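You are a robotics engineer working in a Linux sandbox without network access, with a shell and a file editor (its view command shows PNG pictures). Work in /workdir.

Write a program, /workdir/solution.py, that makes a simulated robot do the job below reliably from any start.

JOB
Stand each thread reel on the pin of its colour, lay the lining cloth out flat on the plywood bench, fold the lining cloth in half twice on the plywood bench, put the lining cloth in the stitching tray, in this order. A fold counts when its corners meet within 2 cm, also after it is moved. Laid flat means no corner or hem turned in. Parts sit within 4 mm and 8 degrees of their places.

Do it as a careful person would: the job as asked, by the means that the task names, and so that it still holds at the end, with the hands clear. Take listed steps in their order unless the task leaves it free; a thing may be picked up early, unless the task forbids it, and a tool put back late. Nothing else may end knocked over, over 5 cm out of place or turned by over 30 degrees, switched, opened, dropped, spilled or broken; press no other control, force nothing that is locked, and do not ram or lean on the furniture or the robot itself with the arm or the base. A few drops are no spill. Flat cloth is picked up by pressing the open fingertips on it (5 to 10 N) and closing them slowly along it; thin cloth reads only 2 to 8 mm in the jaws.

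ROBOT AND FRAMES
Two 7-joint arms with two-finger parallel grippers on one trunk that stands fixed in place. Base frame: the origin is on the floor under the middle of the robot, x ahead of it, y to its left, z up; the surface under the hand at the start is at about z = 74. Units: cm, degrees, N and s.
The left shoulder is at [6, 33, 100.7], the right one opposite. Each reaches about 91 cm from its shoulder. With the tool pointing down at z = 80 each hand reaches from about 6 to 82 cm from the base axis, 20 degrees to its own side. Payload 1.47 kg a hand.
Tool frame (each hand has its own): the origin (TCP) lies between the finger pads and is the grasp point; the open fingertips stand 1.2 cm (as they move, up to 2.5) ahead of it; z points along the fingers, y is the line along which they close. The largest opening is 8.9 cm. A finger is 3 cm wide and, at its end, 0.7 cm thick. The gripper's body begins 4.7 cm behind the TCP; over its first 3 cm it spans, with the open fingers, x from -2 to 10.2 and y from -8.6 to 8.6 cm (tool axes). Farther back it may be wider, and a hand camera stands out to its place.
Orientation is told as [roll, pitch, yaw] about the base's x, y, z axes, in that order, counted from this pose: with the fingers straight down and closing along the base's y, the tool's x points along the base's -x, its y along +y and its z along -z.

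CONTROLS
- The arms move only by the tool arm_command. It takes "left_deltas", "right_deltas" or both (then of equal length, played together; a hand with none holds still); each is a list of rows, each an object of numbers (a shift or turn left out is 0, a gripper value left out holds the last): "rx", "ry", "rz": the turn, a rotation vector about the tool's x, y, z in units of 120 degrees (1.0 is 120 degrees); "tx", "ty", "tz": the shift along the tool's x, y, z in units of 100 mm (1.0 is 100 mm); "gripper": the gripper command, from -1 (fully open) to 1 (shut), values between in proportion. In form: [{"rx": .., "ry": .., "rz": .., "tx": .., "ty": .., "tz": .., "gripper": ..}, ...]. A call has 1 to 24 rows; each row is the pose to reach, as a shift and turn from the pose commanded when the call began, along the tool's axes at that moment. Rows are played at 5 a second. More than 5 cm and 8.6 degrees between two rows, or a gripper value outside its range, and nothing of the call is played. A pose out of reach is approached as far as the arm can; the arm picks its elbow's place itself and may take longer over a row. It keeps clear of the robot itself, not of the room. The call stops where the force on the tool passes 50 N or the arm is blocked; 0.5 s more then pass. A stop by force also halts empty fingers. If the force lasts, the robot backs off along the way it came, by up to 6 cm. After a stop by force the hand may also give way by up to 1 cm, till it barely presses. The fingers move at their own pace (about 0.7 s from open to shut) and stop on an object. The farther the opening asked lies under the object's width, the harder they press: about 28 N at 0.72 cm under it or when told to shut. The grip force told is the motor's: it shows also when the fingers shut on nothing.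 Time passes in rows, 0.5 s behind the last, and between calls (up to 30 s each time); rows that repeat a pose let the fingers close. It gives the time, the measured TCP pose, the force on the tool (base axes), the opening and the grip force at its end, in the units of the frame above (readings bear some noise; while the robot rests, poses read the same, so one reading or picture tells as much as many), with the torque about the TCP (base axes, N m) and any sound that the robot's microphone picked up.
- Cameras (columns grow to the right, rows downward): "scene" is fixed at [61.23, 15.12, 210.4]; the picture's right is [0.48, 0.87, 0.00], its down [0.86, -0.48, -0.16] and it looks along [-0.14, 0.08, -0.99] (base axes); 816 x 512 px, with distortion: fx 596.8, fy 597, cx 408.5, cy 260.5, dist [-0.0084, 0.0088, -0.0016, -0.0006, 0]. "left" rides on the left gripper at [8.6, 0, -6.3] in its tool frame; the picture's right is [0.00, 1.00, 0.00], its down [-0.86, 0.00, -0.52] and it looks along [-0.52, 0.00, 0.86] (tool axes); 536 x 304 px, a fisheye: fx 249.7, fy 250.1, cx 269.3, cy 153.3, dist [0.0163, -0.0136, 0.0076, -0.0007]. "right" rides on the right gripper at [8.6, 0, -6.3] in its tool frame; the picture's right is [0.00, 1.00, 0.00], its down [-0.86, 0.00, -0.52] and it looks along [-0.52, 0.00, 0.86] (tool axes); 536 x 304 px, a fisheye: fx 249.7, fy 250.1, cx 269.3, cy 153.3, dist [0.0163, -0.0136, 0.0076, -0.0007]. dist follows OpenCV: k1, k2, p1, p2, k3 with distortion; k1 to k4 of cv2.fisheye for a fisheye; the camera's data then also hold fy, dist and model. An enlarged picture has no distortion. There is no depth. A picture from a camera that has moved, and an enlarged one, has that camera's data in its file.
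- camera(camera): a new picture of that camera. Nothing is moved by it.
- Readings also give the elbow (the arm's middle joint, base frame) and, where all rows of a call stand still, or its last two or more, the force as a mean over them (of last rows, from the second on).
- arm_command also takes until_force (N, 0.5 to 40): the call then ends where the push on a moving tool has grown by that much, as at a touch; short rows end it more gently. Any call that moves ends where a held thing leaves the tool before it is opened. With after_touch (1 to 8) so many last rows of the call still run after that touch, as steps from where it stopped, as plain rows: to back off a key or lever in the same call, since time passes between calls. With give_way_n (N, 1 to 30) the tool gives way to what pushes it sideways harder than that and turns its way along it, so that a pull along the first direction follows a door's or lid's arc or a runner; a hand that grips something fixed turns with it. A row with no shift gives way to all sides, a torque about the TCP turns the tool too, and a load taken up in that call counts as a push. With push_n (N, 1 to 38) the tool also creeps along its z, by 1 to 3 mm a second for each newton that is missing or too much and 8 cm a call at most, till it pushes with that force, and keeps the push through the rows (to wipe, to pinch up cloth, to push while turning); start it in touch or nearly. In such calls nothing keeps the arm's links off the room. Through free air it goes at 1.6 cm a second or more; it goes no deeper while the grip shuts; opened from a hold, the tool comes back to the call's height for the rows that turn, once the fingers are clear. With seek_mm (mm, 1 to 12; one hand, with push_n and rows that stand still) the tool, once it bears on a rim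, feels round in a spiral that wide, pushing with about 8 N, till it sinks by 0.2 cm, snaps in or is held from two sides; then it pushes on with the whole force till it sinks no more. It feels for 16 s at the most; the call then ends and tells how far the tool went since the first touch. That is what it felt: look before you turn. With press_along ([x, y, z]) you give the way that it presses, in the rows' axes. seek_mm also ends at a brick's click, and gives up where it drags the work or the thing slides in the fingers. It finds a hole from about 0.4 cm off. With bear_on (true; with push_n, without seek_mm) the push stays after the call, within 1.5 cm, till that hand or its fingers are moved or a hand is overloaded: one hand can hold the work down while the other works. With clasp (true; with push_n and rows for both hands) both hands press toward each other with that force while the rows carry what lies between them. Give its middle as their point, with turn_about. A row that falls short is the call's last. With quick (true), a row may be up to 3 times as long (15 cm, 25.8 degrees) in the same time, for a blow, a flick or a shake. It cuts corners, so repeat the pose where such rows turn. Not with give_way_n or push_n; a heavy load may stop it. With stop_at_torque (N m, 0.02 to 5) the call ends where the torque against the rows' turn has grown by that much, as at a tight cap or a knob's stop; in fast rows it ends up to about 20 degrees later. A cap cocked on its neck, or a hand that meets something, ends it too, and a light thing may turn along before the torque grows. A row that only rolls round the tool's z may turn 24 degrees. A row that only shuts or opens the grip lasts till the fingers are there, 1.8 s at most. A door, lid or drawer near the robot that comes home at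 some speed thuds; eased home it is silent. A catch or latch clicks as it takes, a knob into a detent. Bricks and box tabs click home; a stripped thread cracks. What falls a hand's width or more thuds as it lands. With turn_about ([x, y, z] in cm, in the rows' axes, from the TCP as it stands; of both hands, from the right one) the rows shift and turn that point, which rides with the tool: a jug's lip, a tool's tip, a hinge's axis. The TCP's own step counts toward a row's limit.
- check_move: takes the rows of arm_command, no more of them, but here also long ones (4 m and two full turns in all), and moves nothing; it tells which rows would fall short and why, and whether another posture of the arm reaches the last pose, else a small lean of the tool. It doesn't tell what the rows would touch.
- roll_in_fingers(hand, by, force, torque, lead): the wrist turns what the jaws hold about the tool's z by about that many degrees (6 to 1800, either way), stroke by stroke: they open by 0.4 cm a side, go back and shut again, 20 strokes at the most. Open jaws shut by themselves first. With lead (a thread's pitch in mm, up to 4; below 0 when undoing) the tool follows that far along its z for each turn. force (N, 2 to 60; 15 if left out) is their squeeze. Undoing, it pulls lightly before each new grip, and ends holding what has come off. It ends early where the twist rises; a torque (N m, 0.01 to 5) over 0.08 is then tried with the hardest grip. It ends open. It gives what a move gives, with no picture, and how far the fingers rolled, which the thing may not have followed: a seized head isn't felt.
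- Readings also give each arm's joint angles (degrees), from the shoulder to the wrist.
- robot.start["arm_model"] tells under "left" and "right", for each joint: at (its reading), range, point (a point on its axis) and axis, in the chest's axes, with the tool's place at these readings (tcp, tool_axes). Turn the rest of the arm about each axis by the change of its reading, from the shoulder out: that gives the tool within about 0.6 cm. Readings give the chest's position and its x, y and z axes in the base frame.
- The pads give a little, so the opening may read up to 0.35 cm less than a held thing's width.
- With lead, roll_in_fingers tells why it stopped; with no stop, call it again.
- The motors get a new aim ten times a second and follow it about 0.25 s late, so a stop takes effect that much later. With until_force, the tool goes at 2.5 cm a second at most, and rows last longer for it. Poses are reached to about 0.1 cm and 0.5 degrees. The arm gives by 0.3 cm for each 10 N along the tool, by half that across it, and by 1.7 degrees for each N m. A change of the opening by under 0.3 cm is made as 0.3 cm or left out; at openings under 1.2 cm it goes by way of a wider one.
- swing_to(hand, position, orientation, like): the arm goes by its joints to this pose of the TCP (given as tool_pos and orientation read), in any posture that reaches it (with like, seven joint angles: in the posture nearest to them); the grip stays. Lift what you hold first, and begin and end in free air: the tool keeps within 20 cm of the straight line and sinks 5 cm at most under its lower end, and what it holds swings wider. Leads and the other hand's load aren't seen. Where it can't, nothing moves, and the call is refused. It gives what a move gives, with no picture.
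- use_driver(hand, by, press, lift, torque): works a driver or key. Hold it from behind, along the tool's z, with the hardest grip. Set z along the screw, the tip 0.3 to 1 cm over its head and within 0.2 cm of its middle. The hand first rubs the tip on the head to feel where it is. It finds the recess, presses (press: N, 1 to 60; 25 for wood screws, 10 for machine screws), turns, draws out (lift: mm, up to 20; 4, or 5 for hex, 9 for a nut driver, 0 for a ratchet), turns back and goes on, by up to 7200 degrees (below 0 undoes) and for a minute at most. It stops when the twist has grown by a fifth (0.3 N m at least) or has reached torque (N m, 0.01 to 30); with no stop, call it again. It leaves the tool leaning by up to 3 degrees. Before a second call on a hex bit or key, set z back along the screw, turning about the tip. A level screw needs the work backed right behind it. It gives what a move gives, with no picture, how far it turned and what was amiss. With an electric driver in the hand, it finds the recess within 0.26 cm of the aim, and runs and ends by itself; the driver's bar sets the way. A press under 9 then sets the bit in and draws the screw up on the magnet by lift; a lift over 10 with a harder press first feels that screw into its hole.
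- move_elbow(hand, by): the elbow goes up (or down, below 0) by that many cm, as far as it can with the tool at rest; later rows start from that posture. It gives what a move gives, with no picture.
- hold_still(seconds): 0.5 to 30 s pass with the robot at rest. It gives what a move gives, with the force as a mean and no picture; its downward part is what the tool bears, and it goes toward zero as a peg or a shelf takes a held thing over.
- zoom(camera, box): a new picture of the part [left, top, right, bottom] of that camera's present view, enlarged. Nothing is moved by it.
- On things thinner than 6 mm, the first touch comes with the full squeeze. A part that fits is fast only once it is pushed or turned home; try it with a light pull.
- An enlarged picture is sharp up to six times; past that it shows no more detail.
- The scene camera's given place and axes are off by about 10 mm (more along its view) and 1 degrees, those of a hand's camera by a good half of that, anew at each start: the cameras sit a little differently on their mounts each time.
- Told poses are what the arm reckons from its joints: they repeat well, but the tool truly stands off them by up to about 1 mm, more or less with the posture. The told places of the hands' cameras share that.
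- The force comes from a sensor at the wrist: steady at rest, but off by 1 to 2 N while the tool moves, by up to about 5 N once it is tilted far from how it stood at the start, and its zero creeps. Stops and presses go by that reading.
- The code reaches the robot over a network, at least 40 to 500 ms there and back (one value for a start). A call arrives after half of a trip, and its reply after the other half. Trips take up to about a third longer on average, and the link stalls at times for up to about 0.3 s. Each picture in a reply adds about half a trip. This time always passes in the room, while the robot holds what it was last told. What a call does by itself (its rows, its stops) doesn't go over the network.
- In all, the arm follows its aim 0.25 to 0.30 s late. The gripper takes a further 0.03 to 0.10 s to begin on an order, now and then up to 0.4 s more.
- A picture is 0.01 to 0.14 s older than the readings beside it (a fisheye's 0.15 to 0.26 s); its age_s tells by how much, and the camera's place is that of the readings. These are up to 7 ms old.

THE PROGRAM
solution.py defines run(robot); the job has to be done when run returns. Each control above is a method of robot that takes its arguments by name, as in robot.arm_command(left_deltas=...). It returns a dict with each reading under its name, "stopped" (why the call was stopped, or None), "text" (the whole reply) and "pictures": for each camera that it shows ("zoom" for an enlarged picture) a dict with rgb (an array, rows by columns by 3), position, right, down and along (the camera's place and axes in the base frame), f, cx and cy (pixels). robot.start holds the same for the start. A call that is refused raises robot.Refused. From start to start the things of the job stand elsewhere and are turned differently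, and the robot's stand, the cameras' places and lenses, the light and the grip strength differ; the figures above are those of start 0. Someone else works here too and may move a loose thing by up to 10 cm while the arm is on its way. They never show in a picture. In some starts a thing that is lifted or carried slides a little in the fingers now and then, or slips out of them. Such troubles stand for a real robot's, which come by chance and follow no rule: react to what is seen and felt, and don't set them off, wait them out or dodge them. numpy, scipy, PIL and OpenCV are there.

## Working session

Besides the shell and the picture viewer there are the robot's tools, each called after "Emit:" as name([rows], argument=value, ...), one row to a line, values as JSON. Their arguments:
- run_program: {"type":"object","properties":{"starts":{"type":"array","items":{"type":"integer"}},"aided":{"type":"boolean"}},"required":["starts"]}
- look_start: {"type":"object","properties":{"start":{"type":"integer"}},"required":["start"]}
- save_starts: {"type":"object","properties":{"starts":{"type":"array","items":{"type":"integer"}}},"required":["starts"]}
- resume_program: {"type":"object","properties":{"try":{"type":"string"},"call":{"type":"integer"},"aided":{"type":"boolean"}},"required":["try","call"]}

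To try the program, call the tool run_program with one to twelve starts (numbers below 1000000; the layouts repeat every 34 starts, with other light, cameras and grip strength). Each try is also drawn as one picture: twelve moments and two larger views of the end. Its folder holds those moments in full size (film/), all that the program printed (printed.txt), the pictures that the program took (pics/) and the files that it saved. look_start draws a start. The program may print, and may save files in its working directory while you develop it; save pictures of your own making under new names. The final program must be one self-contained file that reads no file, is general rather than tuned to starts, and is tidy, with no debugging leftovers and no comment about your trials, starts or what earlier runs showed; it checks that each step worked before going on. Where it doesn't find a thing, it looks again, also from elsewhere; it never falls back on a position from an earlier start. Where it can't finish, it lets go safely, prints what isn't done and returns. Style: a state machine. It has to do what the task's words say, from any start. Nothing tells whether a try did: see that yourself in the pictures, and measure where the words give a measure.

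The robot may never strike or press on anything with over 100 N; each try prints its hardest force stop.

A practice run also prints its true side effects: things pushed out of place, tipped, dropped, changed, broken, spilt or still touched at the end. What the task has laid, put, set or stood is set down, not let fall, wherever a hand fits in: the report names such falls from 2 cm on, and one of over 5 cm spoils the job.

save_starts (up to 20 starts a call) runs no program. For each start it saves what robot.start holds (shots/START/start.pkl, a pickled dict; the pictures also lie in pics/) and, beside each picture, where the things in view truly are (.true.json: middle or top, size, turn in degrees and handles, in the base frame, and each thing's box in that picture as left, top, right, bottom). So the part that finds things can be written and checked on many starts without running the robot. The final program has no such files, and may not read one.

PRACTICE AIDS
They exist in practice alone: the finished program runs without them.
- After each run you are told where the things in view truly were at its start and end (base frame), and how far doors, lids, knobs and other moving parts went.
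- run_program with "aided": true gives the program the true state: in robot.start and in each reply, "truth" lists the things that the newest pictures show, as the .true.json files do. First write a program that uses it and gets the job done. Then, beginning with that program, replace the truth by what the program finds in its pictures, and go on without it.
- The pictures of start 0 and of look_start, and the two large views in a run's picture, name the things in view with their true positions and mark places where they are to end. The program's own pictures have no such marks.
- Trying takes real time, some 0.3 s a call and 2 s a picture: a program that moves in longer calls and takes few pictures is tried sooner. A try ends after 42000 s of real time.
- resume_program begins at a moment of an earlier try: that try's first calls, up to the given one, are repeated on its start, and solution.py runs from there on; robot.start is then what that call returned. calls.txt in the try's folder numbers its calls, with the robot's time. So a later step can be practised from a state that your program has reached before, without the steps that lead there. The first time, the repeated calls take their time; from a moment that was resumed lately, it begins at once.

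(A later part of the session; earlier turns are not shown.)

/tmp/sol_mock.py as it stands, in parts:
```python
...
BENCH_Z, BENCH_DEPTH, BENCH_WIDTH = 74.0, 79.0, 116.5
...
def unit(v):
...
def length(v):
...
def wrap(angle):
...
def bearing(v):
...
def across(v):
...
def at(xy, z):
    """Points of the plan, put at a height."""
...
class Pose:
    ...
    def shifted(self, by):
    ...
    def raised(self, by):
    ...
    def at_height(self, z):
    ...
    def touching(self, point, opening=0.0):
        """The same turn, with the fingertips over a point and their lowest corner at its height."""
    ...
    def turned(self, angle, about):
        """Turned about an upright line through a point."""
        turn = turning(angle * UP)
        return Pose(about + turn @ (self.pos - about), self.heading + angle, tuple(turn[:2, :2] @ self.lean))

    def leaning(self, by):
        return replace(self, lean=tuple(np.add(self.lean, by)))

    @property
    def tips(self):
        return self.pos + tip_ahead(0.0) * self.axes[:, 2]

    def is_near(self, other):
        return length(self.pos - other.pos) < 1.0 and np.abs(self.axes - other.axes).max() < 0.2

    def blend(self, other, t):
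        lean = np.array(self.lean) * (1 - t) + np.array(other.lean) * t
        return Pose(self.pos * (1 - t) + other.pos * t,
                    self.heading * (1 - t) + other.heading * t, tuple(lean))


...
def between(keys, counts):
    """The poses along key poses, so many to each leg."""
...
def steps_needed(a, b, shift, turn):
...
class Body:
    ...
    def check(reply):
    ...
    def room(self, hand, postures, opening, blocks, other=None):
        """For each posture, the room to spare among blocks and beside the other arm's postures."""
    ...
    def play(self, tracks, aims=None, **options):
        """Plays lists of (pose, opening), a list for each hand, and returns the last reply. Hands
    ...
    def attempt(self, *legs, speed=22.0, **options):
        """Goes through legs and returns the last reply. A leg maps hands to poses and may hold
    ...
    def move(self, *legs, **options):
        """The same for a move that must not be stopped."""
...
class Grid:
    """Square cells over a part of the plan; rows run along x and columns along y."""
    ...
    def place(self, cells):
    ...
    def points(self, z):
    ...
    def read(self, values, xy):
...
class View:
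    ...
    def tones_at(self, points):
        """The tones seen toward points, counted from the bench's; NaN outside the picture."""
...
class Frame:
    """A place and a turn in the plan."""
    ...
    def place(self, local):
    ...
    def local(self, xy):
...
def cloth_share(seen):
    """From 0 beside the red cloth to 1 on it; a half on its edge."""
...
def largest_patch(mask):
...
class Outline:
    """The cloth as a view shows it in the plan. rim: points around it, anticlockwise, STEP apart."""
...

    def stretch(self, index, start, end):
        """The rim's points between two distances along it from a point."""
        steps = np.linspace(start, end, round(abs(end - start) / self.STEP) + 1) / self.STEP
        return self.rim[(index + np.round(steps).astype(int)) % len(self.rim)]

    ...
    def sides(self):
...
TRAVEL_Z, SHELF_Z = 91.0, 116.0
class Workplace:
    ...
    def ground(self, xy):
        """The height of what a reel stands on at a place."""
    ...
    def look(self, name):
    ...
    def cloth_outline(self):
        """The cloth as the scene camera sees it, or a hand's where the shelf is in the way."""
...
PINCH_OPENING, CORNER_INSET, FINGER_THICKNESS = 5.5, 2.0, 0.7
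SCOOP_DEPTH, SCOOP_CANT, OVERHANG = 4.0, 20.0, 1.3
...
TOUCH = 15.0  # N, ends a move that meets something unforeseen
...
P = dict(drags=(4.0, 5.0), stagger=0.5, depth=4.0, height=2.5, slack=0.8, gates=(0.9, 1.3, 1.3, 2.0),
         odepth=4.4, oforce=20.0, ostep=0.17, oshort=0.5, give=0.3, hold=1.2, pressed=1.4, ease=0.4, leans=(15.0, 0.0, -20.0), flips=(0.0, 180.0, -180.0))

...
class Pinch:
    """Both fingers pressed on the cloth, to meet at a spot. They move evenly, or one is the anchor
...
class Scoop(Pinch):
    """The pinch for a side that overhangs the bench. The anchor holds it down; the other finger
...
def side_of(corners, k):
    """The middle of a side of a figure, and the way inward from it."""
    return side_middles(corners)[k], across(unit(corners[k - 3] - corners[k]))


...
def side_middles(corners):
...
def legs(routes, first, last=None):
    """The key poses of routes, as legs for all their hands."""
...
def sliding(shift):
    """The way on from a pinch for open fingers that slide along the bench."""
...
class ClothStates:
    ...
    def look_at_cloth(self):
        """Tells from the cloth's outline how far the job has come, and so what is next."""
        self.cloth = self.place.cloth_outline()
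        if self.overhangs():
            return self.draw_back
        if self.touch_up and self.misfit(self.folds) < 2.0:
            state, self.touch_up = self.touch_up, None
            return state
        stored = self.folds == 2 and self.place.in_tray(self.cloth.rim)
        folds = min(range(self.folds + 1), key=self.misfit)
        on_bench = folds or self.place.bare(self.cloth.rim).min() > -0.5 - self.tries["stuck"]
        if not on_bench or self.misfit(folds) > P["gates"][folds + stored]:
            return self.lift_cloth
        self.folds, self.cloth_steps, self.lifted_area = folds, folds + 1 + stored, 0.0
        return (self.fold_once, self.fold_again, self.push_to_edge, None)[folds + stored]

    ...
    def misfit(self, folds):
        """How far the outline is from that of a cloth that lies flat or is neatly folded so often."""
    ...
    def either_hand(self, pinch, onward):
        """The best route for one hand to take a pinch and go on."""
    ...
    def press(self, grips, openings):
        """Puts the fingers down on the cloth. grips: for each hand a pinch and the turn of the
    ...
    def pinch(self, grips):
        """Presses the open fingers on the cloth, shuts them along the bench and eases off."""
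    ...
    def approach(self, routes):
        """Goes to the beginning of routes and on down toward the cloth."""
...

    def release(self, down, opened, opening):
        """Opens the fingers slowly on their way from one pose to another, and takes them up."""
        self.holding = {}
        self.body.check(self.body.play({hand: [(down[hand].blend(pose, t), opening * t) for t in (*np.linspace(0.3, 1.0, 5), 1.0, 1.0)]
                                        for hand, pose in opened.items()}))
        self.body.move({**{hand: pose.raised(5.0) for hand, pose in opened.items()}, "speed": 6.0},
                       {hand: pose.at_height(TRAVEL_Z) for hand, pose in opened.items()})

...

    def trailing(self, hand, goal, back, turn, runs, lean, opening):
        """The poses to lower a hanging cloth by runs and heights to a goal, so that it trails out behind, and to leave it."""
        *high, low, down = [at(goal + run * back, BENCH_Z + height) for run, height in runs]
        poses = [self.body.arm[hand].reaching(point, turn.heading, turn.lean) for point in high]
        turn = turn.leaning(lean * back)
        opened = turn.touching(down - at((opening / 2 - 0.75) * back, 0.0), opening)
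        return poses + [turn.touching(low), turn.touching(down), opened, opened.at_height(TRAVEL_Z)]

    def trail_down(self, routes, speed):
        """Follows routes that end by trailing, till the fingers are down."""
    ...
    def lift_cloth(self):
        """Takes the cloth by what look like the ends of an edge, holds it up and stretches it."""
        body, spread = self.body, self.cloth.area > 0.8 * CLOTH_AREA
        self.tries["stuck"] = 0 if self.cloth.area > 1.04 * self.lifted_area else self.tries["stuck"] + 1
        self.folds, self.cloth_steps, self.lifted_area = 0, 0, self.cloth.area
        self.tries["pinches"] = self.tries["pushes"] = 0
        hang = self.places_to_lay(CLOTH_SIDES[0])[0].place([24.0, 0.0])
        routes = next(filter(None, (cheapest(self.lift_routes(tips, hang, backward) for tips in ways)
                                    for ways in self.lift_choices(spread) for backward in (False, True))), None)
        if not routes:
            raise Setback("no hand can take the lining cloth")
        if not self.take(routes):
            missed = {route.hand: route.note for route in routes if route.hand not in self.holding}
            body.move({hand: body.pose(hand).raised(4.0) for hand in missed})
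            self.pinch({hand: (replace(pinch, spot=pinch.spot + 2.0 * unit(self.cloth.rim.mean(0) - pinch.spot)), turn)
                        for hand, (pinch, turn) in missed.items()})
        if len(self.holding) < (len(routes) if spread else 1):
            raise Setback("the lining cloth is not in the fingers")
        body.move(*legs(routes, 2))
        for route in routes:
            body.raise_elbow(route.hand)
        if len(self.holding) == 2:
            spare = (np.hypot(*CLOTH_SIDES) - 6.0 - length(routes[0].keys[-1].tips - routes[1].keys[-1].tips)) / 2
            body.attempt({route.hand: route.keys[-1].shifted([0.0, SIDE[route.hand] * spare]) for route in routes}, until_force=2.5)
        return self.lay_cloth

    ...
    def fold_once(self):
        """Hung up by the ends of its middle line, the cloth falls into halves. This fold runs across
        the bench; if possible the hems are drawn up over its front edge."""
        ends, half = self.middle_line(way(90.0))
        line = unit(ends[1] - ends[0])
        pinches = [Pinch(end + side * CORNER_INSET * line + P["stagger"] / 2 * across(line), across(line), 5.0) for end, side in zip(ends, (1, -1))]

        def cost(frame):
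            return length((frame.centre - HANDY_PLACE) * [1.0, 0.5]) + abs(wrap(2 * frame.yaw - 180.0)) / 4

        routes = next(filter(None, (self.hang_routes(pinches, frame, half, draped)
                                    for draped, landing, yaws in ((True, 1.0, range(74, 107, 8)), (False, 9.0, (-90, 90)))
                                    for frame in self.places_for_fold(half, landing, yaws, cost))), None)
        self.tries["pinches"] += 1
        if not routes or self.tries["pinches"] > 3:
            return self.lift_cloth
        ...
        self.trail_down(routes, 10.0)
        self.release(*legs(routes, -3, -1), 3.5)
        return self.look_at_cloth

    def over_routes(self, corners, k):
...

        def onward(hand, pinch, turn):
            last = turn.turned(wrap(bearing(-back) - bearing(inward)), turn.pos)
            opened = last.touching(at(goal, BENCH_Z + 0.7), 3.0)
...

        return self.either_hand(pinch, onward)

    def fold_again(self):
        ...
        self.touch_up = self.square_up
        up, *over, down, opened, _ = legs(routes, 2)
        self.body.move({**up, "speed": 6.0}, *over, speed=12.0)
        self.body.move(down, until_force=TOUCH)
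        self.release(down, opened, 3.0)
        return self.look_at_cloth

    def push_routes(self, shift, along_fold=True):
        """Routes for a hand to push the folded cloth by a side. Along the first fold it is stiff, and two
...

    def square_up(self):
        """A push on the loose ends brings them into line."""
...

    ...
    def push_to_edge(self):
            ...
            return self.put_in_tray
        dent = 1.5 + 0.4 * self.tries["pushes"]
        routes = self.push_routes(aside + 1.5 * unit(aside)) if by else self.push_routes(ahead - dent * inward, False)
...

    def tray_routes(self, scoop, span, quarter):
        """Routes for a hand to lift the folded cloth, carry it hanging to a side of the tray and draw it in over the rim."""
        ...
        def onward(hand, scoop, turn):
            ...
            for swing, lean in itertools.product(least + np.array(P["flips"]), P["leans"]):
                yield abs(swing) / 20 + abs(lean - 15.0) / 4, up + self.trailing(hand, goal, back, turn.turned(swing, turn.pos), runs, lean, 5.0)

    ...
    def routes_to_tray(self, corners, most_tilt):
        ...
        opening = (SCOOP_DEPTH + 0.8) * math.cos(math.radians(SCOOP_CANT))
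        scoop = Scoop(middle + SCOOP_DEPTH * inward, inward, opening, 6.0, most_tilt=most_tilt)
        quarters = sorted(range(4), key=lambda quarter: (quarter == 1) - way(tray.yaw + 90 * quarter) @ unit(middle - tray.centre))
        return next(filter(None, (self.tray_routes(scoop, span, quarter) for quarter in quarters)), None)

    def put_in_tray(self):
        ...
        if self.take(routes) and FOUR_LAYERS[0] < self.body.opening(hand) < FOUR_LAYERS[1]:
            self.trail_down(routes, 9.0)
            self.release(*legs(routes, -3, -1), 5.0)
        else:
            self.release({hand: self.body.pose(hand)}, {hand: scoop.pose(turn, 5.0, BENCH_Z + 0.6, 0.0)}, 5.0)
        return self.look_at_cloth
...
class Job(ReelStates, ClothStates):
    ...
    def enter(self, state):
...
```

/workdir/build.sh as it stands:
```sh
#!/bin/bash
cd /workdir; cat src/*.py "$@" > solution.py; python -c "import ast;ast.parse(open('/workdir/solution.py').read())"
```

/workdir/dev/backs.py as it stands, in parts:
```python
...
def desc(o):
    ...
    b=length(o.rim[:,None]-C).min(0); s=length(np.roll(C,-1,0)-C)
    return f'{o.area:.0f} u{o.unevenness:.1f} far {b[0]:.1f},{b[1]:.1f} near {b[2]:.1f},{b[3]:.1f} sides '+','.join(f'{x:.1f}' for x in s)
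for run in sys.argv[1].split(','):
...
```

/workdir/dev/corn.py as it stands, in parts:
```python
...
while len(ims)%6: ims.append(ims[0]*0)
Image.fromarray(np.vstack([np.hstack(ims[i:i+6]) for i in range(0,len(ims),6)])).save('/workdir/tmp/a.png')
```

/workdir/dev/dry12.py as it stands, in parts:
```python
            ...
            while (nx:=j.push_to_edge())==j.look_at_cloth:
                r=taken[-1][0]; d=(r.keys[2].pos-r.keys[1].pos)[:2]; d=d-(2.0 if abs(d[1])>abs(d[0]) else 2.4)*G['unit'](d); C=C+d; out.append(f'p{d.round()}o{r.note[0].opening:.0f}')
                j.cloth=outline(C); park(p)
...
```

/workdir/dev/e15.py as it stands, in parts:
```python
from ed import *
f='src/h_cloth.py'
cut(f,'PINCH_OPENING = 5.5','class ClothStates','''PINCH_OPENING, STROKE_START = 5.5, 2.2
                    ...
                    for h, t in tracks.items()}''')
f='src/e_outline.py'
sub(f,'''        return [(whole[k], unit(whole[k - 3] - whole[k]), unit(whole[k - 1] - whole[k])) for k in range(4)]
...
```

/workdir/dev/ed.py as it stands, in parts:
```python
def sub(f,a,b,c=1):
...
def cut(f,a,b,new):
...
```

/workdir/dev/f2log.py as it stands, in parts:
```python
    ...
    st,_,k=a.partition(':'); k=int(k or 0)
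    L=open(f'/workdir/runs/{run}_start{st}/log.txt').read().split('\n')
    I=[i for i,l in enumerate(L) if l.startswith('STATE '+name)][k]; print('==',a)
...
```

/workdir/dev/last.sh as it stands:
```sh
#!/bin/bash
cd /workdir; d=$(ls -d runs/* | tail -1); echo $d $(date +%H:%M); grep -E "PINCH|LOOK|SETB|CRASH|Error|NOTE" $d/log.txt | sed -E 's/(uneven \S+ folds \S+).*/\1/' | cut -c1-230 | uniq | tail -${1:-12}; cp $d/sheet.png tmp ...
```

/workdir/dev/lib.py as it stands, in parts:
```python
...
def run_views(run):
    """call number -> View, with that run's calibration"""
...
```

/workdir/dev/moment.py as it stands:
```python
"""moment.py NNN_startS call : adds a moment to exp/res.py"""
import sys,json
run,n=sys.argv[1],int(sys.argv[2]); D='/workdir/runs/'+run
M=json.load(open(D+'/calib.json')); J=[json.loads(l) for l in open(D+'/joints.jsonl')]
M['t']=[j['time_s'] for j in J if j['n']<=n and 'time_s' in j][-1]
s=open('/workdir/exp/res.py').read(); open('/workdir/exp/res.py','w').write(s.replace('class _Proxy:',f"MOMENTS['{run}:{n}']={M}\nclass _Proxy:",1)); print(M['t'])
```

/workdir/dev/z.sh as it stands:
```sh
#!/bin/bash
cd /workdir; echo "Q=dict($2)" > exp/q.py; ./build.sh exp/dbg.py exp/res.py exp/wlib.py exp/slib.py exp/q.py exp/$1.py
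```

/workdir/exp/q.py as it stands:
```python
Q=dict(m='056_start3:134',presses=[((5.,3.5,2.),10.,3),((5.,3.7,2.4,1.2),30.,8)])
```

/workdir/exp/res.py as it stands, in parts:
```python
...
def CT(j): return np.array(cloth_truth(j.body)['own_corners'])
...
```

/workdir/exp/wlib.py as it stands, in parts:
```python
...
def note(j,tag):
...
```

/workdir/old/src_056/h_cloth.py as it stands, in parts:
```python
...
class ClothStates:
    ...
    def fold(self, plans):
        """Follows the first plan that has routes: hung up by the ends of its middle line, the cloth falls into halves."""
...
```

```bash
cd /workdir/dev; cat > wr.py <<'E'
"""wr.py NNN start#n ... : inner edges of outlines"""
from lib import *
from PIL import Image
ims=[]; VV={}; S=300
for a in sys.argv[1:]:
    if '#' not in a: run=a; continue
    st,n=a.split('#'); V=VV.get((run,st)) or VV.setdefault((run,st),run_views(f'{run}_start{st}'))
    n=max(k for k in V.ns if k<=int(n) and V.J[k]['control'] in('zoom','camera')); v=V[n]
    g=Grid((15,-70),(105,70),.5); P=g.points(74.2); P=P[largest_patch(cloth_share(v.tones_at(P))>.5)][:,:2]
    o=Outline(v,P.min(0)-4,P.max(0)+4)
    out=[]
    for th in(.012,.02,.03):
        for d in(1.5,2.2): out.append(((o.creases>th)&(o.depth>d)).sum()*o.grid.cell**2)
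    print(a,f'{o.area:.0f}',np.round(out,1))
    im=np.dstack([np.clip(o.creases/.04*255,0,255)*(o.depth>0)]*3).astype(np.uint8); im[(np.abs(o.depth-2.2)<.08)]=(255,0,0)
    im=cv2.resize(np.ascontiguousarray(im[::-1,::-1]),(S,S),interpolation=cv2.INTER_AREA); cv2.putText(im,a,(4,14),0,.5,(255,255,0),1); ims.append(im)
while len(ims)%6: ims.append(ims[0]*0)
Image.fromarray(np.vstack([np.hstack(ims[i:i+6]) for i in range(0,len(ims),6)])).save('/workdir/tmp/a.png')
E
python wr.py 074 32#177 32#188 32#203 37#205 37#223 37#239 5#216 9#135 65#347 65#406 18#218 12#293 12#312 27#269 65#187 65#333 49#153 30#259; grep -n "def find_board" -A32 ../src/e_find.py; grep -n "def balls" -B3 -A28 ../src/b_arm.py; grep -n "^HAND_BALLS\|^FINGER" -A6 ../src/b_arm.py
```

```text
32#177 410 [8.7 7.5 0.7 0.7 0.  0. ]
32#188 409 [8.3 7.  0.2 0.2 0.  0. ]
32#203 414 [41.2 33.1 21.2 15.7 14.3 10.3]
37#205 419 [0. 0. 0. 0. 0. 0.]
37#223 413 [0.2 0.1 0.  0.  0.  0. ]
37#239 433 [96.4 79.6 49.6 40.2 25.3 19.3]
5#216 389 [84.6 75.7 61.5 56.9 47.  43.6]
9#135 394 [79.  70.  57.  51.7 42.  38.2]
65#347 403 [67.6 58.5 45.1 38.5 31.  26.5]
65#406 428 [75.8 67.3 50.1 44.4 36.9 33. ]
18#218 385 [90.5 71.5 66.3 51.4 53.  40.6]
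12#293 414 [0.4 0.3 0.  0.  0.  0. ]
12#312 407 [0.5 0.3 0.  0.  0.  0. ]
27#269 421 [39.4 30.9 14.3  8.5  9.2  4.3]
65#187 803 [47.  24.4 30.8 11.6 18.3  2.5]
65#333 799 [6.6 5.8 0.1 0.  0.  0. ]
49#153 822 [43.7 38.2 12.3 10.6  3.2  2.5]
30#259 819 [54.5 48.4  2.9  2.7  0.   0. ]
62:def find_board(views, low, high, tray):
63-    """The reel board: a strip a little darker than the wood around it. None if it isn't seen."""
64-    grid = Grid(low, high, 0.5)
65-    off_tray = (np.abs(tray.local(grid.points(0.0))) - TRAY_HALF).max(-1) > 5.0
66-    slopes = 0.0
67-    for view in views:
68-        seen = view.tones_at(grid.points(BENCH_Z + BOARD_THICKNESS))
69-        brown = ndimage.binary_erosion(off_tray & (length(seen[..., 1:]) < 0.14))
70-        lightness = cv2.GaussianBlur(np.nan_to_num(seen[..., 0]), (0, 0), 1.0)
71-        slopes = slopes + np.clip(np.gradient(lightness), -0.04, 0.04) * brown / len(views)
72-    cells = Grid((-18.0, -18.0), (18.1, 18.1), grid.cell).points(0.0)
73-    best, found = 0.008, None
74-    for yaw in np.arange(0.0, 180.0, 3.0):
75-        frame = Frame(np.zeros(2), yaw)
76-        inside = np.clip(0.5 + (BOARD_HALF - np.abs(frame.local(cells))).min(-1) / grid.cell, 0, 1)
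77-        rims = np.gradient(-inside)
78-        score = sum(cv2.filter2D(s, -1, r) for s, r in zip(slopes, rims)) / np.hypot(*rims).sum()
79-        if score.max() > best:
80-            best, found = score.max(), Frame(grid.place(np.unravel_index(score.argmax(), score.shape)), yaw)
81-    return found
82-
83-
84-PINS = np.array([[(k - 2) * PIN_SPACING, PIN_ROW] for k in range(len(COLOURS))])
85-
86-
87-def find_tray(view, low, high, seated=(), yaws=range(0, 360, 2)):
88-    """The tray, roughly, by the row of coloured discs under its pins and the tops of the reels
89-    that are seated on them. None if it isn't seen."""
90-    grid = Grid(low, high, 0.4)
91-    points = grid.points(DISC_Z)
92-    seen = view.tones_at(points)
93-    capped = np.zeros(grid.shape)
94-    for top, _ in find_reel_tops(view, low, high) if seated else []:
207-        return (((joints > JOINT_LOW) & (joints < JOINT_HIGH)).all(-1)
208-                & (sines[..., 1] + cosines[..., 2] > 0.25) & (sines[..., 5] + cosines[..., 4] > 0.15))
209-
210:    def balls(self, joints, opening):
211-        """Middles and radii of the balls that cover arm, hand and fingers, in that order."""
212-        turns, places = self.links(joints)
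213-        link = ARM_BALLS[:, 0].astype(int)
214-        offsets = ARM_BALLS[:, 1:4] * [1.0, -self.side, 1.0] - JOINT_POINTS[link]
215-        middles = places[:, link] + (turns[:, link] @ offsets[..., None])[..., 0]
216-        hand, radii = hand_balls(*self.tool(turns, places), opening)
217-        return np.concatenate([middles, hand], 1), np.concatenate([ARM_BALLS[:, 4], radii])
218-
219-
220-def hand_balls(pos, axes, opening):
221-    x, out, back, radius = FINGER_BALLS.T
222-    fingers = [np.column_stack([x, s * (opening / 2 + out), tip_ahead(opening) - back, radius]) for s in (1, -1)]
223-    balls = np.vstack([HAND_BALLS, *fingers])
224-    return pos[:, None] + balls[:, :3] @ axes.transpose(0, 2, 1), balls[:, 3]
20:HAND_BALLS = np.array([
21-    [0, 0, -13, 4.2], [0, 2.6, -9.5, 3], [0, -2.6, -9.5, 3], [0, 0, -6.7, 2.2],
22-    [5.5, 0, -12, 1.8], [8.8, 0, -10, 1.8], [9.0, 1.0, -7.0, 2.2], [9.0, -1.0, -7.0, 2.2], [-4, 0, -13, 3.2]])
23-# The same for a finger: x, out from its pad, back from its tip, radius.
24:FINGER_BALLS = np.array([
25-    [1.05, 0.35, 0.5, 0.55], [-1.05, 0.35, 0.5, 0.55], [0, 0.35, 0.5, 0.55],
26-    [0.9, 0.6, 1.9, 0.75], [-0.9, 0.6, 1.9, 0.75], [0.7, 0.9, 3.4, 1.0], [-0.7, 0.9, 3.4, 1.0],
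27-    [0, 1.3, 4.9, 1.5], [0.9, 2.6, 6.2, 1.6], [-0.9, 2.6, 6.2, 1.6]])
28-
29-
30-@dataclass(frozen=True)
```

View /workdir/tmp/a.png

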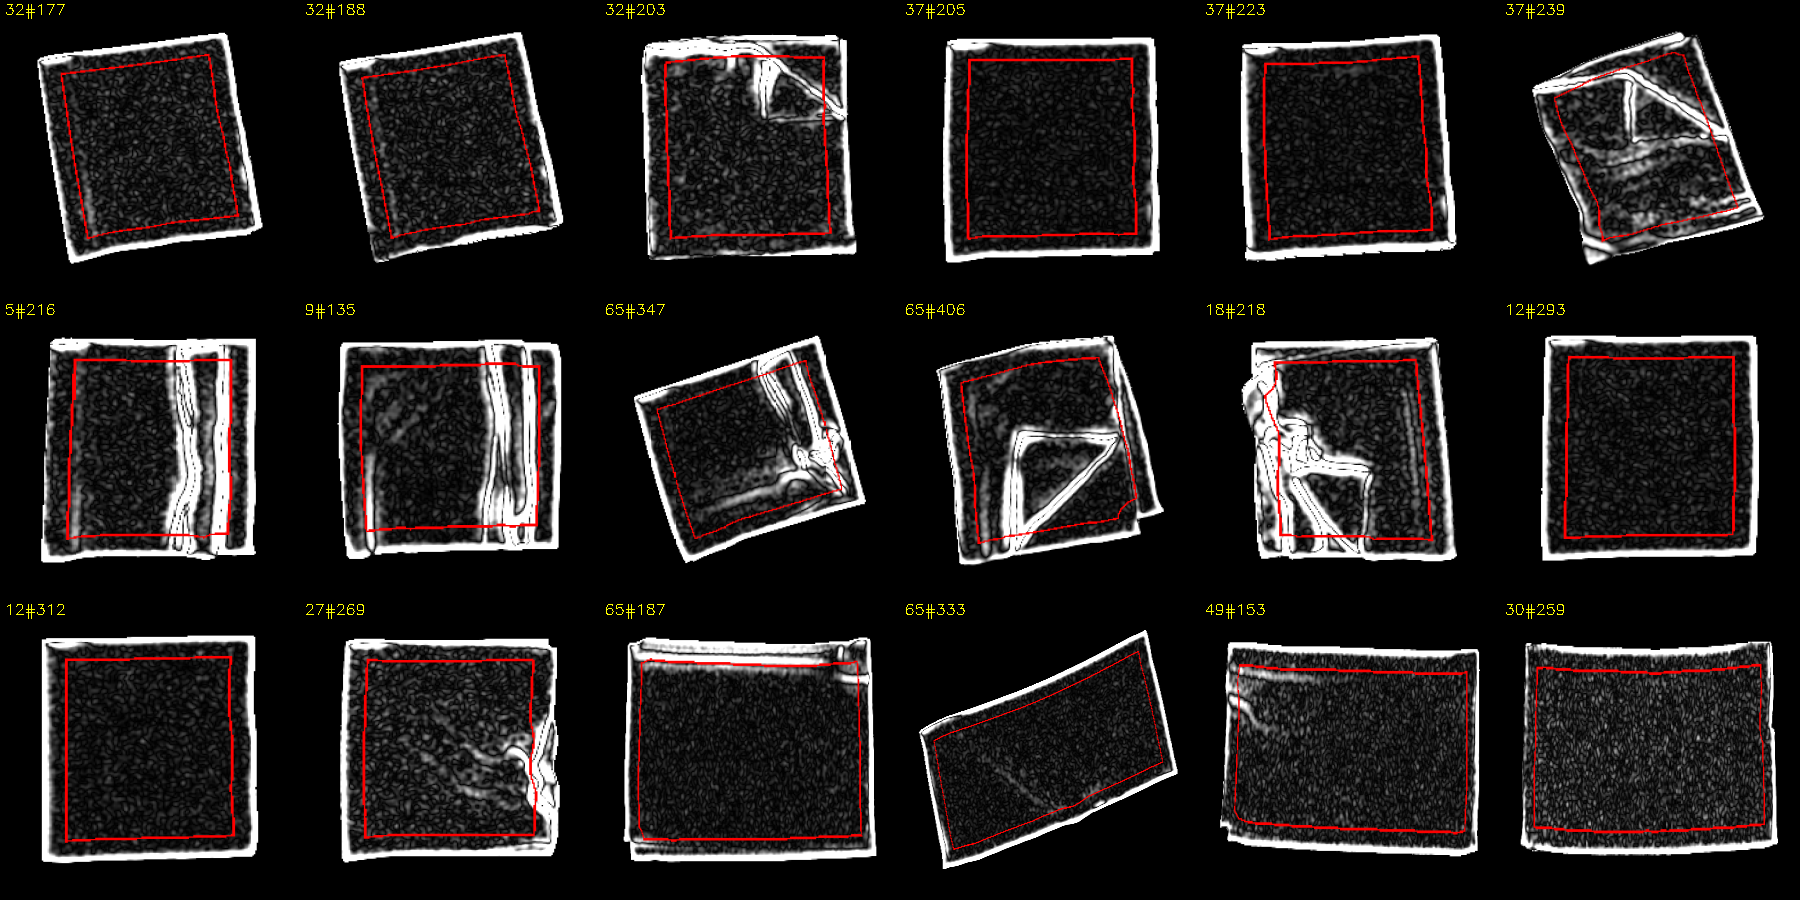

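```bash
cd /workdir; cp -r src old/src_074; sed -n '/^class Pose/,/^def /p' src/b_arm.py | head -80; python - <<'E'
import sys; sys.path.insert(0,'dev')
from ed import *
f='src/h_cloth.py'
sub(f,"across(unit(corners[k - 3] - corners[k]))","across(unit(corners[(k + 1) % 4] - corners[k]))")
sub(f,"give=0.3, hold=1.2,","olean=30.0, owipe=6.0, wipe=0.75, spine=5.0, grip=5.5,")
sub(f,'''            return self.draw_back
        if self.touch_up''','''            return self.draw_back
        turned_back = self.folds == 2 and self.cloth.turned_back()
        if turned_back and self.misfit(2) < 3.5 and self.tries["strokes"] < 3:
            return self.stroke_flat
        if self.touch_up''')
sub(f,'''if not on_bench or self.misfit''','''if turned_back or not on_bench or self.misfit''')
sub(f,'''self.tries["pinches"] = self.tries["pushes"] = 0''','''self.tries["pinches"] = self.tries["pushes"] = self.tries["strokes"] = 0''')
# release and slide
cut(f,'    def release(self','    def trailing(self','''    def release(self, opening, down, opened, *onward):
        """Opens the fingers slowly on their way from one pose to the next, and takes them away and up."""
        self.holding = {}
        self.body.check(self.body.play({hand: [(down[hand].blend(pose, t), opening * t) for t in (*np.linspace(0.3, 1.0, 5), 1.0, 1.0)]
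                                        for hand, pose in opened.items()}))
        last = (opened, *onward)[-1]
        self.body.move(*onward, {hand: pose.raised(5.0) for hand, pose in last.items()},
                       {**{hand: pose.at_height(TRAVEL_Z) for hand, pose in last.items()}, "speed": 22.0}, speed=6.0)

    def slide(self, routes):
        self.approach(routes)
        aims, heights = self.press({route.hand: route.note for route in routes}, {route.hand: route.note[0].opening for route in routes})
        count = 2 + max(steps_needed(*route.keys[1:3], 1.2, 7.0) for route in routes)
        tracks = {route.hand: [(pose.raised(heights[route.hand] - BENCH_Z), None) for pose in between([route.keys[k] for k in (1, 1, 2, 2)], (1, count, 2))]
                  for route in routes}
        self.body.check(self.body.play(tracks, aims))
        if self.body.attempt(*legs(routes, -1))["stopped"]:
            self.body.move(*legs(routes, -1))

''')
sub(f,"self.release(*legs(routes, -3, -1), 3.5)","self.release(3.5, *legs(routes, -3, -1))")
sub(f,"self.release(*legs(routes, -3, -1), 5.0)","self.release(5.0, *legs(routes, -3, -1))")
sub(f,"self.release({hand: self.body.pose(hand)}, {hand: scoop.pose(turn, 5.0, BENCH_Z + 0.6, 0.0)}, 5.0)","self.release(5.0, {hand: self.body.pose(hand)}, {hand: scoop.pose(turn, 5.0, BENCH_Z + 0.6, 0.0)})")
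cut(f,'''            last = turn.turned(wrap(bearing(-back)''','''        return self.either_hand(pinch, onward)''','''            up = [turn.touching(at(pinch.spot + run * ahead, BENCH_Z + z)) for run, z in ((0.5, 2.5), (8.0, 10.0))]
            turn = turn.turned(wrap(bearing(-back) - bearing(inward)), turn.pos)
            for lean, stroke in ((P["olean"], P["owipe"]), (P["olean"] / 2, P["owipe"]), (P["olean"] / 2, 3.0), (0.0, 3.0), (0.0, 0.0)):
                last = turn.leaning(-lean * ahead)
                opened = last.touching(at(goal + 0.02 * lean * ahead, BENCH_Z + 0.7), 3.0)
                away = opened.shifted(at(stroke * ahead, 0.2))
                yield 60.0 - lean - 5 * stroke, [*up, turn.touching(at(goal - 12.0 * ahead, BENCH_Z + 10.0)),
                                                 *[last.touching(at(goal - run * ahead, BENCH_Z + z)) for run, z in ((2.3, 3.5), (0.0, 0.7))],
                                                 opened, away, away.at_height(TRAVEL_Z)]

''')
sub(f,"up, *over, down, opened, _ = legs(routes, 2)","up, *over, down, opened, away, _ = legs(routes, 2)")
sub(f,"self.release(down, opened, 3.0)","self.release(3.0, down, opened, away)")
cut(f,'    def push_routes(self','    def square_up','''    def stroke_flat(self):
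        """Shut fingers pass lightly over what is turned back on the folded cloth and roll it out."""
        rim, flap = self.cloth.rim, self.cloth.inner_edges
        self.tries["strokes"] += 1
        outward = unit(flap.mean(0) - rim.mean(0))
        along, aside = Frame(flap.mean(0), bearing(outward)).local(rim).T
        start = flap.mean(0) + (np.percentile((flap - flap.mean(0)) @ outward, 2) - 1.5) * outward
        run = along[np.abs(aside) < 1.5].max() - (start - flap.mean(0)) @ outward
        rise = self.place.ground(start) - BENCH_Z + P["wipe"]

        def onward(hand, pinch, turn):
            for short in (-0.5, 1.5, 3.0):
                end = pinch.pose(turn, 0.0, BENCH_Z + rise).shifted((run - short) * outward)
                yield 10 * short, [end, end.at_height(TRAVEL_Z)]

        for route in self.either_hand(Pinch(start, outward, 0.0, most_tilt=28.0), onward):
            self.approach([route])
            self.body.move({route.hand: route.keys[1].raised(rise)}, until_force=TOUCH)
            self.body.move(*legs([route], 2, 3), speed=5.0)
            self.body.move(*legs([route], -1))
        return self.look_at_cloth

    def push_routes(self, shift):
        """Routes for a hand to push the folded cloth along its first fold, with the fingers apart if there is room."""
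        corners, gap = self.cloth.corners, 0.5 + self.cloth.unevenness
        side, inward = side_of(corners, int(np.argmin(side_middles(corners) @ shift)))
        pushers = [Pinch(side - (gap + 1.5) * inward, across(inward), 8.0, 4.0, most_tilt=16.0),
                   Pinch(side - (gap + FINGER_THICKNESS) * inward, inward, 0.0, 4.0, most_tilt=16.0)]
        return next(filter(None, (self.either_hand(pusher, sliding((length(shift) + gap) * inward)) for pusher in pushers)), [])

    def drag_routes(self, shift):
        """The same along its second fold, where a push would arch it up: the fingers press on that fold."""
        corners = self.cloth.corners
        side, inward = side_of(corners, int(np.argmax(side_middles(corners) @ self.toward_fold)))
        return self.either_hand(Pinch(side + 1.6 * inward, across(inward), 8.4, P["spine"], most_tilt=16.0), sliding(shift))

''')
cut(f,'''        dent = 1.5 + 0.4''','''        if not routes:
            return self.lift_cloth
        self.slide(routes)
        return self.look_at_cloth

    def tray_routes''','''        routes = self.push_routes(aside + 1.5 * unit(aside)) if by else self.drag_routes(ahead)
''')
sub(f,'''def tray_routes(self, scoop, span, quarter):''','''def tray_routes(self, scoop, aside, span, quarter):''')
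sub(f,'''yield abs(swing) / 20 + abs(lean - 15.0) / 4, up + self.trailing(hand, goal, back,''','''end = Frame(goal, swing).place(aside)
                yield abs(swing) / 20 + abs(lean - 15.0) / 4, up + self.trailing(hand, end, back,''')
sub(f,'''scoop = Scoop(middle + SCOOP_DEPTH * inward,''','''aside = -(self.cloth.area / span / 2 - P["grip"]) * np.sign(across(inward) @ self.toward_fold) * across(inward)
        scoop = Scoop(middle + aside + SCOOP_DEPTH * inward,''')
sub(f,"self.tray_routes(scoop, span, quarter)","self.tray_routes(scoop, aside, span, quarter)")
sub(f,'''            self.trail_down(routes, 9.0)''','''            self.tries["strokes"] = 0
            self.trail_down(routes, 9.0)''')
f='src/e_outline.py'
sub(f,'''    def stretch(self''','''    @property
    def inner_edges(self):
        """The points well inside the rim where a hem or a sharp fold shows."""
        return self.grid.place(np.argwhere((self.creases > 0.03) & (self.depth > 2.0)))

    def turned_back(self):
        return len(self.inner_edges) * self.grid.cell ** 2 > 6.0

    def stretch(self''')
E
cat > exp/u1.py <<'E'
def experiment(name,j):
    P['gates']=(1.,2.,3.,3.); P.update(Q); P.update(Q.get(name,{}))
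    j.cloth=j.place.cloth_outline(); j.folds=1 if j.cloth.area>600 else 2
    if j.folds==2:
        C=CT(j)[:,:2].mean(0); M=side_middles(j.cloth.corners); k=int(np.argmax(j.cloth.sides[:2]+j.cloth.sides[2:])); d=unit(M[k]-M[k+2]); j.toward_fold=d*np.sign(d@(M.mean(0)-C))
    nxt=look(j,'start')
    for n in range(Q.get('steps',9)):
        if nxt is None or nxt==j.lift_cloth: break
        tag=nxt.__name__; nxt=j.enter(nxt)
        if nxt==j.look_at_cloth: nxt=look(j,tag)
E
for m in "074_start9 122" "074_start32 179" "074_start5 216" "074_start32 203"; do python dev/moment.py $m; done; dev/z.sh u1 ""; cp solution.py /tmp/sol_u1.py; ./build.sh exp/dbg.py; cp solution.py /tmp/sol_mock.py; cp /tmp/sol_u1.py solution.py; cd dev; sed -i 's/d=d-(2.0 if abs(d\[1\])>abs(d\[0\]) else 2.4)\*G/d=d-(2.0 if abs(d[1])>abs(d[0]) else 0)*G/' dry12.py;  SOL=/tmp/sol_mock.py timeout 200 python dry12.py 9 32 12 3 2>&1 | cut -c1-330
```

```text
class Pose:
    """A tool pose. heading: the bearing of the camera's side with the fingers down.
    lean: the way in which the fingers are then tipped, as long as the angle in degrees."""
    pos: np.ndarray
    heading: float
    lean: tuple = (0.0, 0.0)

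    @cached_property
    def axes(self):
        c, s = way(self.heading)
        upright = np.array([[c, s, 0.0], [s, -c, 0.0], [0.0, 0.0, -1.0]])
        return turning([self.lean[1], -self.lean[0], 0.0]) @ upright

    @staticmethod
    def tilted(pos, heading, tilt=0.0):
        return Pose(np.asarray(pos, float), heading, tuple(tilt * way(heading)))

    @staticmethod
    def from_axes(pos, axes):
        lean = unit(axes[:2, 2]) * math.degrees(math.acos(np.clip(-axes[2, 2], -1, 1)))
        return Pose(np.asarray(pos, float), bearing(axes[:, 0] @ turning([lean[1], -lean[0], 0.0])), tuple(lean))

    def to(self, pos):
        return replace(self, pos=np.asarray(pos, float))

    def shifted(self, by):
        by = np.asarray(by, float)
        return self.to(self.pos + (by if len(by) == 3 else at(by, 0.0)))

    def raised(self, by):
        return self.shifted(by * UP)

    def at_height(self, z):
        return self.to(at(self.pos, z))

    def touching(self, point, opening=0.0):
        """The same turn, with the fingertips over a point and their lowest corner at its height."""
        x, y, z = self.axes.T
        return self.to(point + (1.5 * abs(x[2]) + (opening / 2 + 0.7) * abs(y[2])) * UP - tip_ahead(opening) * z)

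    def turned(self, angle, about):
        """Turned about an upright line through a point."""
        turn = turning(angle * UP)
        return Pose(about + turn @ (self.pos - about), self.heading + angle, tuple(turn[:2, :2] @ self.lean))

    def leaning(self, by):
        return replace(self, lean=tuple(np.add(self.lean, by)))

    @property
    def tips(self):
        return self.pos + tip_ahead(0.0) * self.axes[:, 2]

    def is_near(self, other):
        return length(self.pos - other.pos) < 1.0 and np.abs(self.axes - other.axes).max() < 0.2

    def blend(self, other, t):
        lean = np.array(self.lean) * (1 - t) + np.array(other.lean) * t
        return Pose(self.pos * (1 - t) + other.pos * t,
                    self.heading * (1 - t) + other.heading * t, tuple(lean))


def tip_ahead(opening):
304.3
406.0
496.6
481.2
9 | 25 | patlrll(2s) | f1D n1 [41.  0.]/90 free4(1s) | f2 14 l l0 room1.3 | sq8 | p[-7. -0.]o8 | D r l7 room0.9 top94 sw-74(1s) | f2 -14 l l0 room2.4 | sq8 | p[-7. -0.]o8 | D r l0 room0.9 top94 sw-74(1s)
32 | 25 | patrlll(1s) | f1D n1 [39. 28.]/90 free1(1s) | f2 14 l l16 room0.0 | sqNONE | p[-5. -0.]o8 | D r l7 room0.1 top94 sw7(1s) | f2 14 l l16 room0.0 | sqNONE | p[-5. -0.]o8 | D r l7 room0.1 top94 sw7(1s)
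12 | 25 | patlrrl(1s) | f1D n1 [41.  1.]/90 free5(1s) | f2 14 r l0 room4.1 | sq8 | p[-0.  4.]o8 | p[-7. -0.]o8 | D r l0 room0.3 top101 sw-101(6s) | f2 -14 l l0 room3.5 | sq8 | p[-7. -0.]o8 | D r l7 room0.9 top94 sw79(1s)
3 | 20 | patlrll(2s) | f1D n1 [38. 11.]/90 free4(1s) | f2 14 l l0 room1.8 | sq8 | p[-9. -0.]o8 | D r l0 room0.5 top94 sw22(2s) | f2 -14 l l0 room1.9 | sq8 | p[  0. -12.]o8 | p[-9. -0.]o8 | D r l0 room0.5 top101 sw22(5s)
```

```bash
cd /workdir; python - <<'E'
L=open('exp/res.py').read().split('\n')
L=[('MOMENTS={}' if l.startswith('MOMENTS={') else l) for l in L if not (l.startswith('MOMENTS[') and '074_' not in l[:16])]
open('exp/res.py','w').write('\n'.join(L))
E
grep -o "^MOMENTS.\{0,22\}" exp/res.py; dev/z.sh u1 ""
```

```text
MOMENTS={}
MOMENTS['074_start9:122']={'c
MOMENTS['074_start32:179']={'
MOMENTS['074_start5:216']={'c
MOMENTS['074_start32:203']={'
```

Emit:
resume_program(try="074_start9", call=122, aided=true)

```text
start 9: the program ran to its end; ended at 474 s after 81 calls; force stops 0; side effects: none; picture: runs/075_start9/film.png
truly, at the start (base frame, cm): stitching tray middle [55.5, -36.1, 76.7], turned 106.0 degrees; thread reel middle [40.3, 48.7, 76.8], turned 136.0 degrees; thread reel middle [60.4, 38.8, 76.8], turned 157.0 degrees; thread reel middle [43.8, 34.9, 77.7], turned -94.0 degrees; thread reel middle [50.0, 34.4, 77.7], turned -94.0 degrees; thread reel middle [37.8, 26.0, 76.8], turned 85.0 degrees; lining cloth middle [52.6, 5.1, 76.2], its own corners [[56.8, 11.5, 74.1], [63.7, 3.3, 74.8], [47.3, -6.2, 74.1], [41.2, 14.5, 74.1]], 27% lying open; plywood bench top [64.5, -4.3, 74.0], turned -90.0 degrees; stitching tray top [58.9, -35.1, 74.5], turned 106.0 degrees; reel board middle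 [43.8, 34.9, 74.4], turned -94.0 degrees
truly, at the end (base frame, cm): stitching tray middle [55.5, -36.1, 76.7], turned 106.0 degrees; thread reel middle [40.3, 48.7, 76.8], turned 136.0 degrees; thread reel middle [60.4, 38.8, 76.8], turned 157.0 degrees; thread reel middle [43.8, 34.9, 77.7], turned -94.0 degrees; thread reel middle [50.0, 34.4, 77.7], turned -94.0 degrees; thread reel middle [58.0, 45.5, 76.8], turned 111.0 degrees; lining cloth middle [50.5, -27.6, 75.7], its own corners [[50.5, -42.0, 75.1], [52.5, -46.8, 76.4], [32.9, -21.6, 74.9], [32.9, -19.9, 74.1]], 36% lying open; plywood bench top [64.5, -4.3, 74.0], turned -90.0 degrees; stitching tray top [58.9, -35.1, 74.5], turned 106.0 degrees; reel board middle [43.8, 34.9, 74.4], turned -94.0 degrees
```

Emit:
resume_program(try="074_start32", call=203, aided=true)

```text
start 32: the program ran to its end; ended at 523 s after 27 calls; force stops 0; side effects: none; picture: runs/076_start32/film.png
truly, at the start (base frame, cm): stitching tray middle [53.0, -10.6, 76.7], turned 7.0 degrees; thread reel middle [38.1, 61.0, 76.8], turned -121.0 degrees; thread reel middle [36.0, 69.9, 76.8], turned 132.0 degrees; thread reel middle [47.3, 54.0, 77.7], turned -86.0 degrees; thread reel middle [53.5, 54.4, 77.7], turned -86.0 degrees; thread reel middle [64.6, 64.7, 76.8], turned -42.0 degrees; lining cloth middle [45.6, 24.1, 76.3], its own corners [[49.5, 28.9, 74.1], [55.7, 19.3, 74.1], [38.7, 12.8, 74.1], [34.6, 36.5, 74.1]], 29% lying open; plywood bench top [64.5, 15.7, 74.0], turned -90.0 degrees; stitching tray top [53.5, -14.0, 74.5], turned 7.0 degrees; reel board middle [47.3, 54.0, 74.4], turned -86.0 degrees
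truly, at the end (base frame, cm): stitching tray middle [53.0, -10.6, 76.7], turned 7.0 degrees; thread reel middle [38.1, 61.0, 76.8], turned -121.0 degrees; thread reel middle [36.0, 69.9, 76.8], turned 132.0 degrees; thread reel middle [47.4, 50.3, 77.7], turned -77.0 degrees; thread reel middle [53.5, 51.7, 77.7], turned -77.0 degrees; thread reel middle [64.6, 64.7, 76.8], turned -42.0 degrees; lining cloth middle [54.0, -14.8, 74.9], its own corners [[63.5, -21.5, 74.7], [66.0, -20.6, 76.9], [67.1, -21.2, 75.0], [63.1, -22.4, 74.7]], 29% lying open; plywood bench top [64.5, 15.7, 74.0], turned -90.0 degrees; stitching tray top [53.5, -14.0, 74.5], turned 7.0 degrees; reel board middle [47.4, 50.3, 74.4], turned -77.0 degrees
```

```bash
cd /workdir; for d in $(ls -d runs/* | tail -2); do ls -l --time-style=full-iso $d/solution.py $d/log.txt | awk '{print $7,$9}'; grep -E "PINCH|LOOK|SETB|CRASH|Error|NOTE|MISF" $d/log.txt | sed -E 's/(uneven \S+ folds \S+).*/\1/' | cut -c1-200 | uniq | tail -30; done
```

```text
01:50:46.288380529 runs/075_start9/log.txt
01:34:24.608240275 runs/075_start9/solution.py
  LOOK #4 area 795 sides [18.21 42.74 18.43 43.18] uneven 0.5 folds 1
NOTE start S 43.5 28.8,23.7,74.9 28.8,24.3,74.3 28.8,-19.2,74.1 29.2,-18.8,74.2 75.1 [3.48, 3.52]
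  PINCH left spot [37.64 19.67] in -91 ridge False open 5.9 F 20.0 h-1 lean [ 0. -0.] -> w 0.53
  LOOK #18 area 402 sides [21.6  18.17 21.65 18.64] uneven 0.5 folds 1
NOTE fold_again S 0.9 29.0,-18.8,74.3 29.3,-18.7,74.8 28.8,-18.8,74.1 29.2,-18.4,74.2 75.6 [2.99, 3.52]
  LOOK #28 area 399 sides [21.26 18.49 21.09 18.79] uneven 0.4 folds 2
NOTE square_up S 0.8 28.9,-16.5,74.2 29.3,-16.4,74.6 28.7,-16.4,74.1 29.2,-16.0,74.2 75.4 [8.03, 3.52]
  LOOK #39 area 395 sides [21.91 18.43 20.63 18.45] uneven 0.5 folds 2
NOTE push_to_edge S 0.7 28.0,-17.5,74.2 28.2,-17.2,74.7 27.8,-17.4,74.1 28.2,-17.0,74.2 75.4 [8.36, 3.52]
  LOOK #50 area 396 sides [21.85 18.48 20.68 18.49] uneven 0.5 folds 2
NOTE push_to_edge S 0.7 27.9,-18.0,74.2 27.9,-17.7,74.7 27.6,-18.0,74.1 28.0,-17.5,74.2 75.4 [8.36, 3.52]
  LOOK #61 area 392 sides [21.24 18.71 20.69 18.41] uneven 0.6 folds 2
NOTE push_to_edge S 0.7 26.7,-13.1,74.2 26.7,-12.8,74.7 26.5,-13.0,74.1 26.8,-12.6,74.2 75.4 [7.96, 3.52]
  PINCH right spot [28.83 -6.44] in 16 ridge True open 4.51052457977236 F 6.0 h106 lean [ 2. -7.] -> w 0.4
  LOOK #76 area 552 sides [34.5  19.81 32.85 17.53] uneven 7.7 folds 2
NOTE put_in_tray S 33.4 50.5,-42.0,75.1 52.5,-46.8,76.4 32.9,-21.6,74.9 32.9,-19.9,74.1 78.3 [7.96, 4.95]
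02:08:19.756413102 runs/076_start32/log.txt
01:51:22.943977679 runs/076_start32/solution.py
  LOOK #4 area 411 sides [18.74 21.85 18.56 21.76] uneven 0.7 folds None
NOTE start S 10.8 63.4,-21.5,74.7 55.1,-14.8,74.9 63.1,-21.3,75.7 62.9,-22.3,74.7 76.5 [8.44, 5.0]
  LOOK #13 area 410 sides [18.57 21.74 18.67 21.79] uneven 0.6 folds None
NOTE stroke_flat S 8.8 63.4,-21.5,74.7 57.8,-15.1,74.9 63.1,-21.3,75.7 62.9,-22.3,74.7 76.2 [8.44, 0.0]
  LOOK #22 area 442 sides [20.91 25.6  18.07 21.62] uneven 4.1 folds None
NOTE stroke_flat S 4.2 63.5,-21.5,74.7 66.0,-20.6,76.9 67.1,-21.2,75.0 63.1,-22.4,74.7 76.9 [8.44, 0.0]
```

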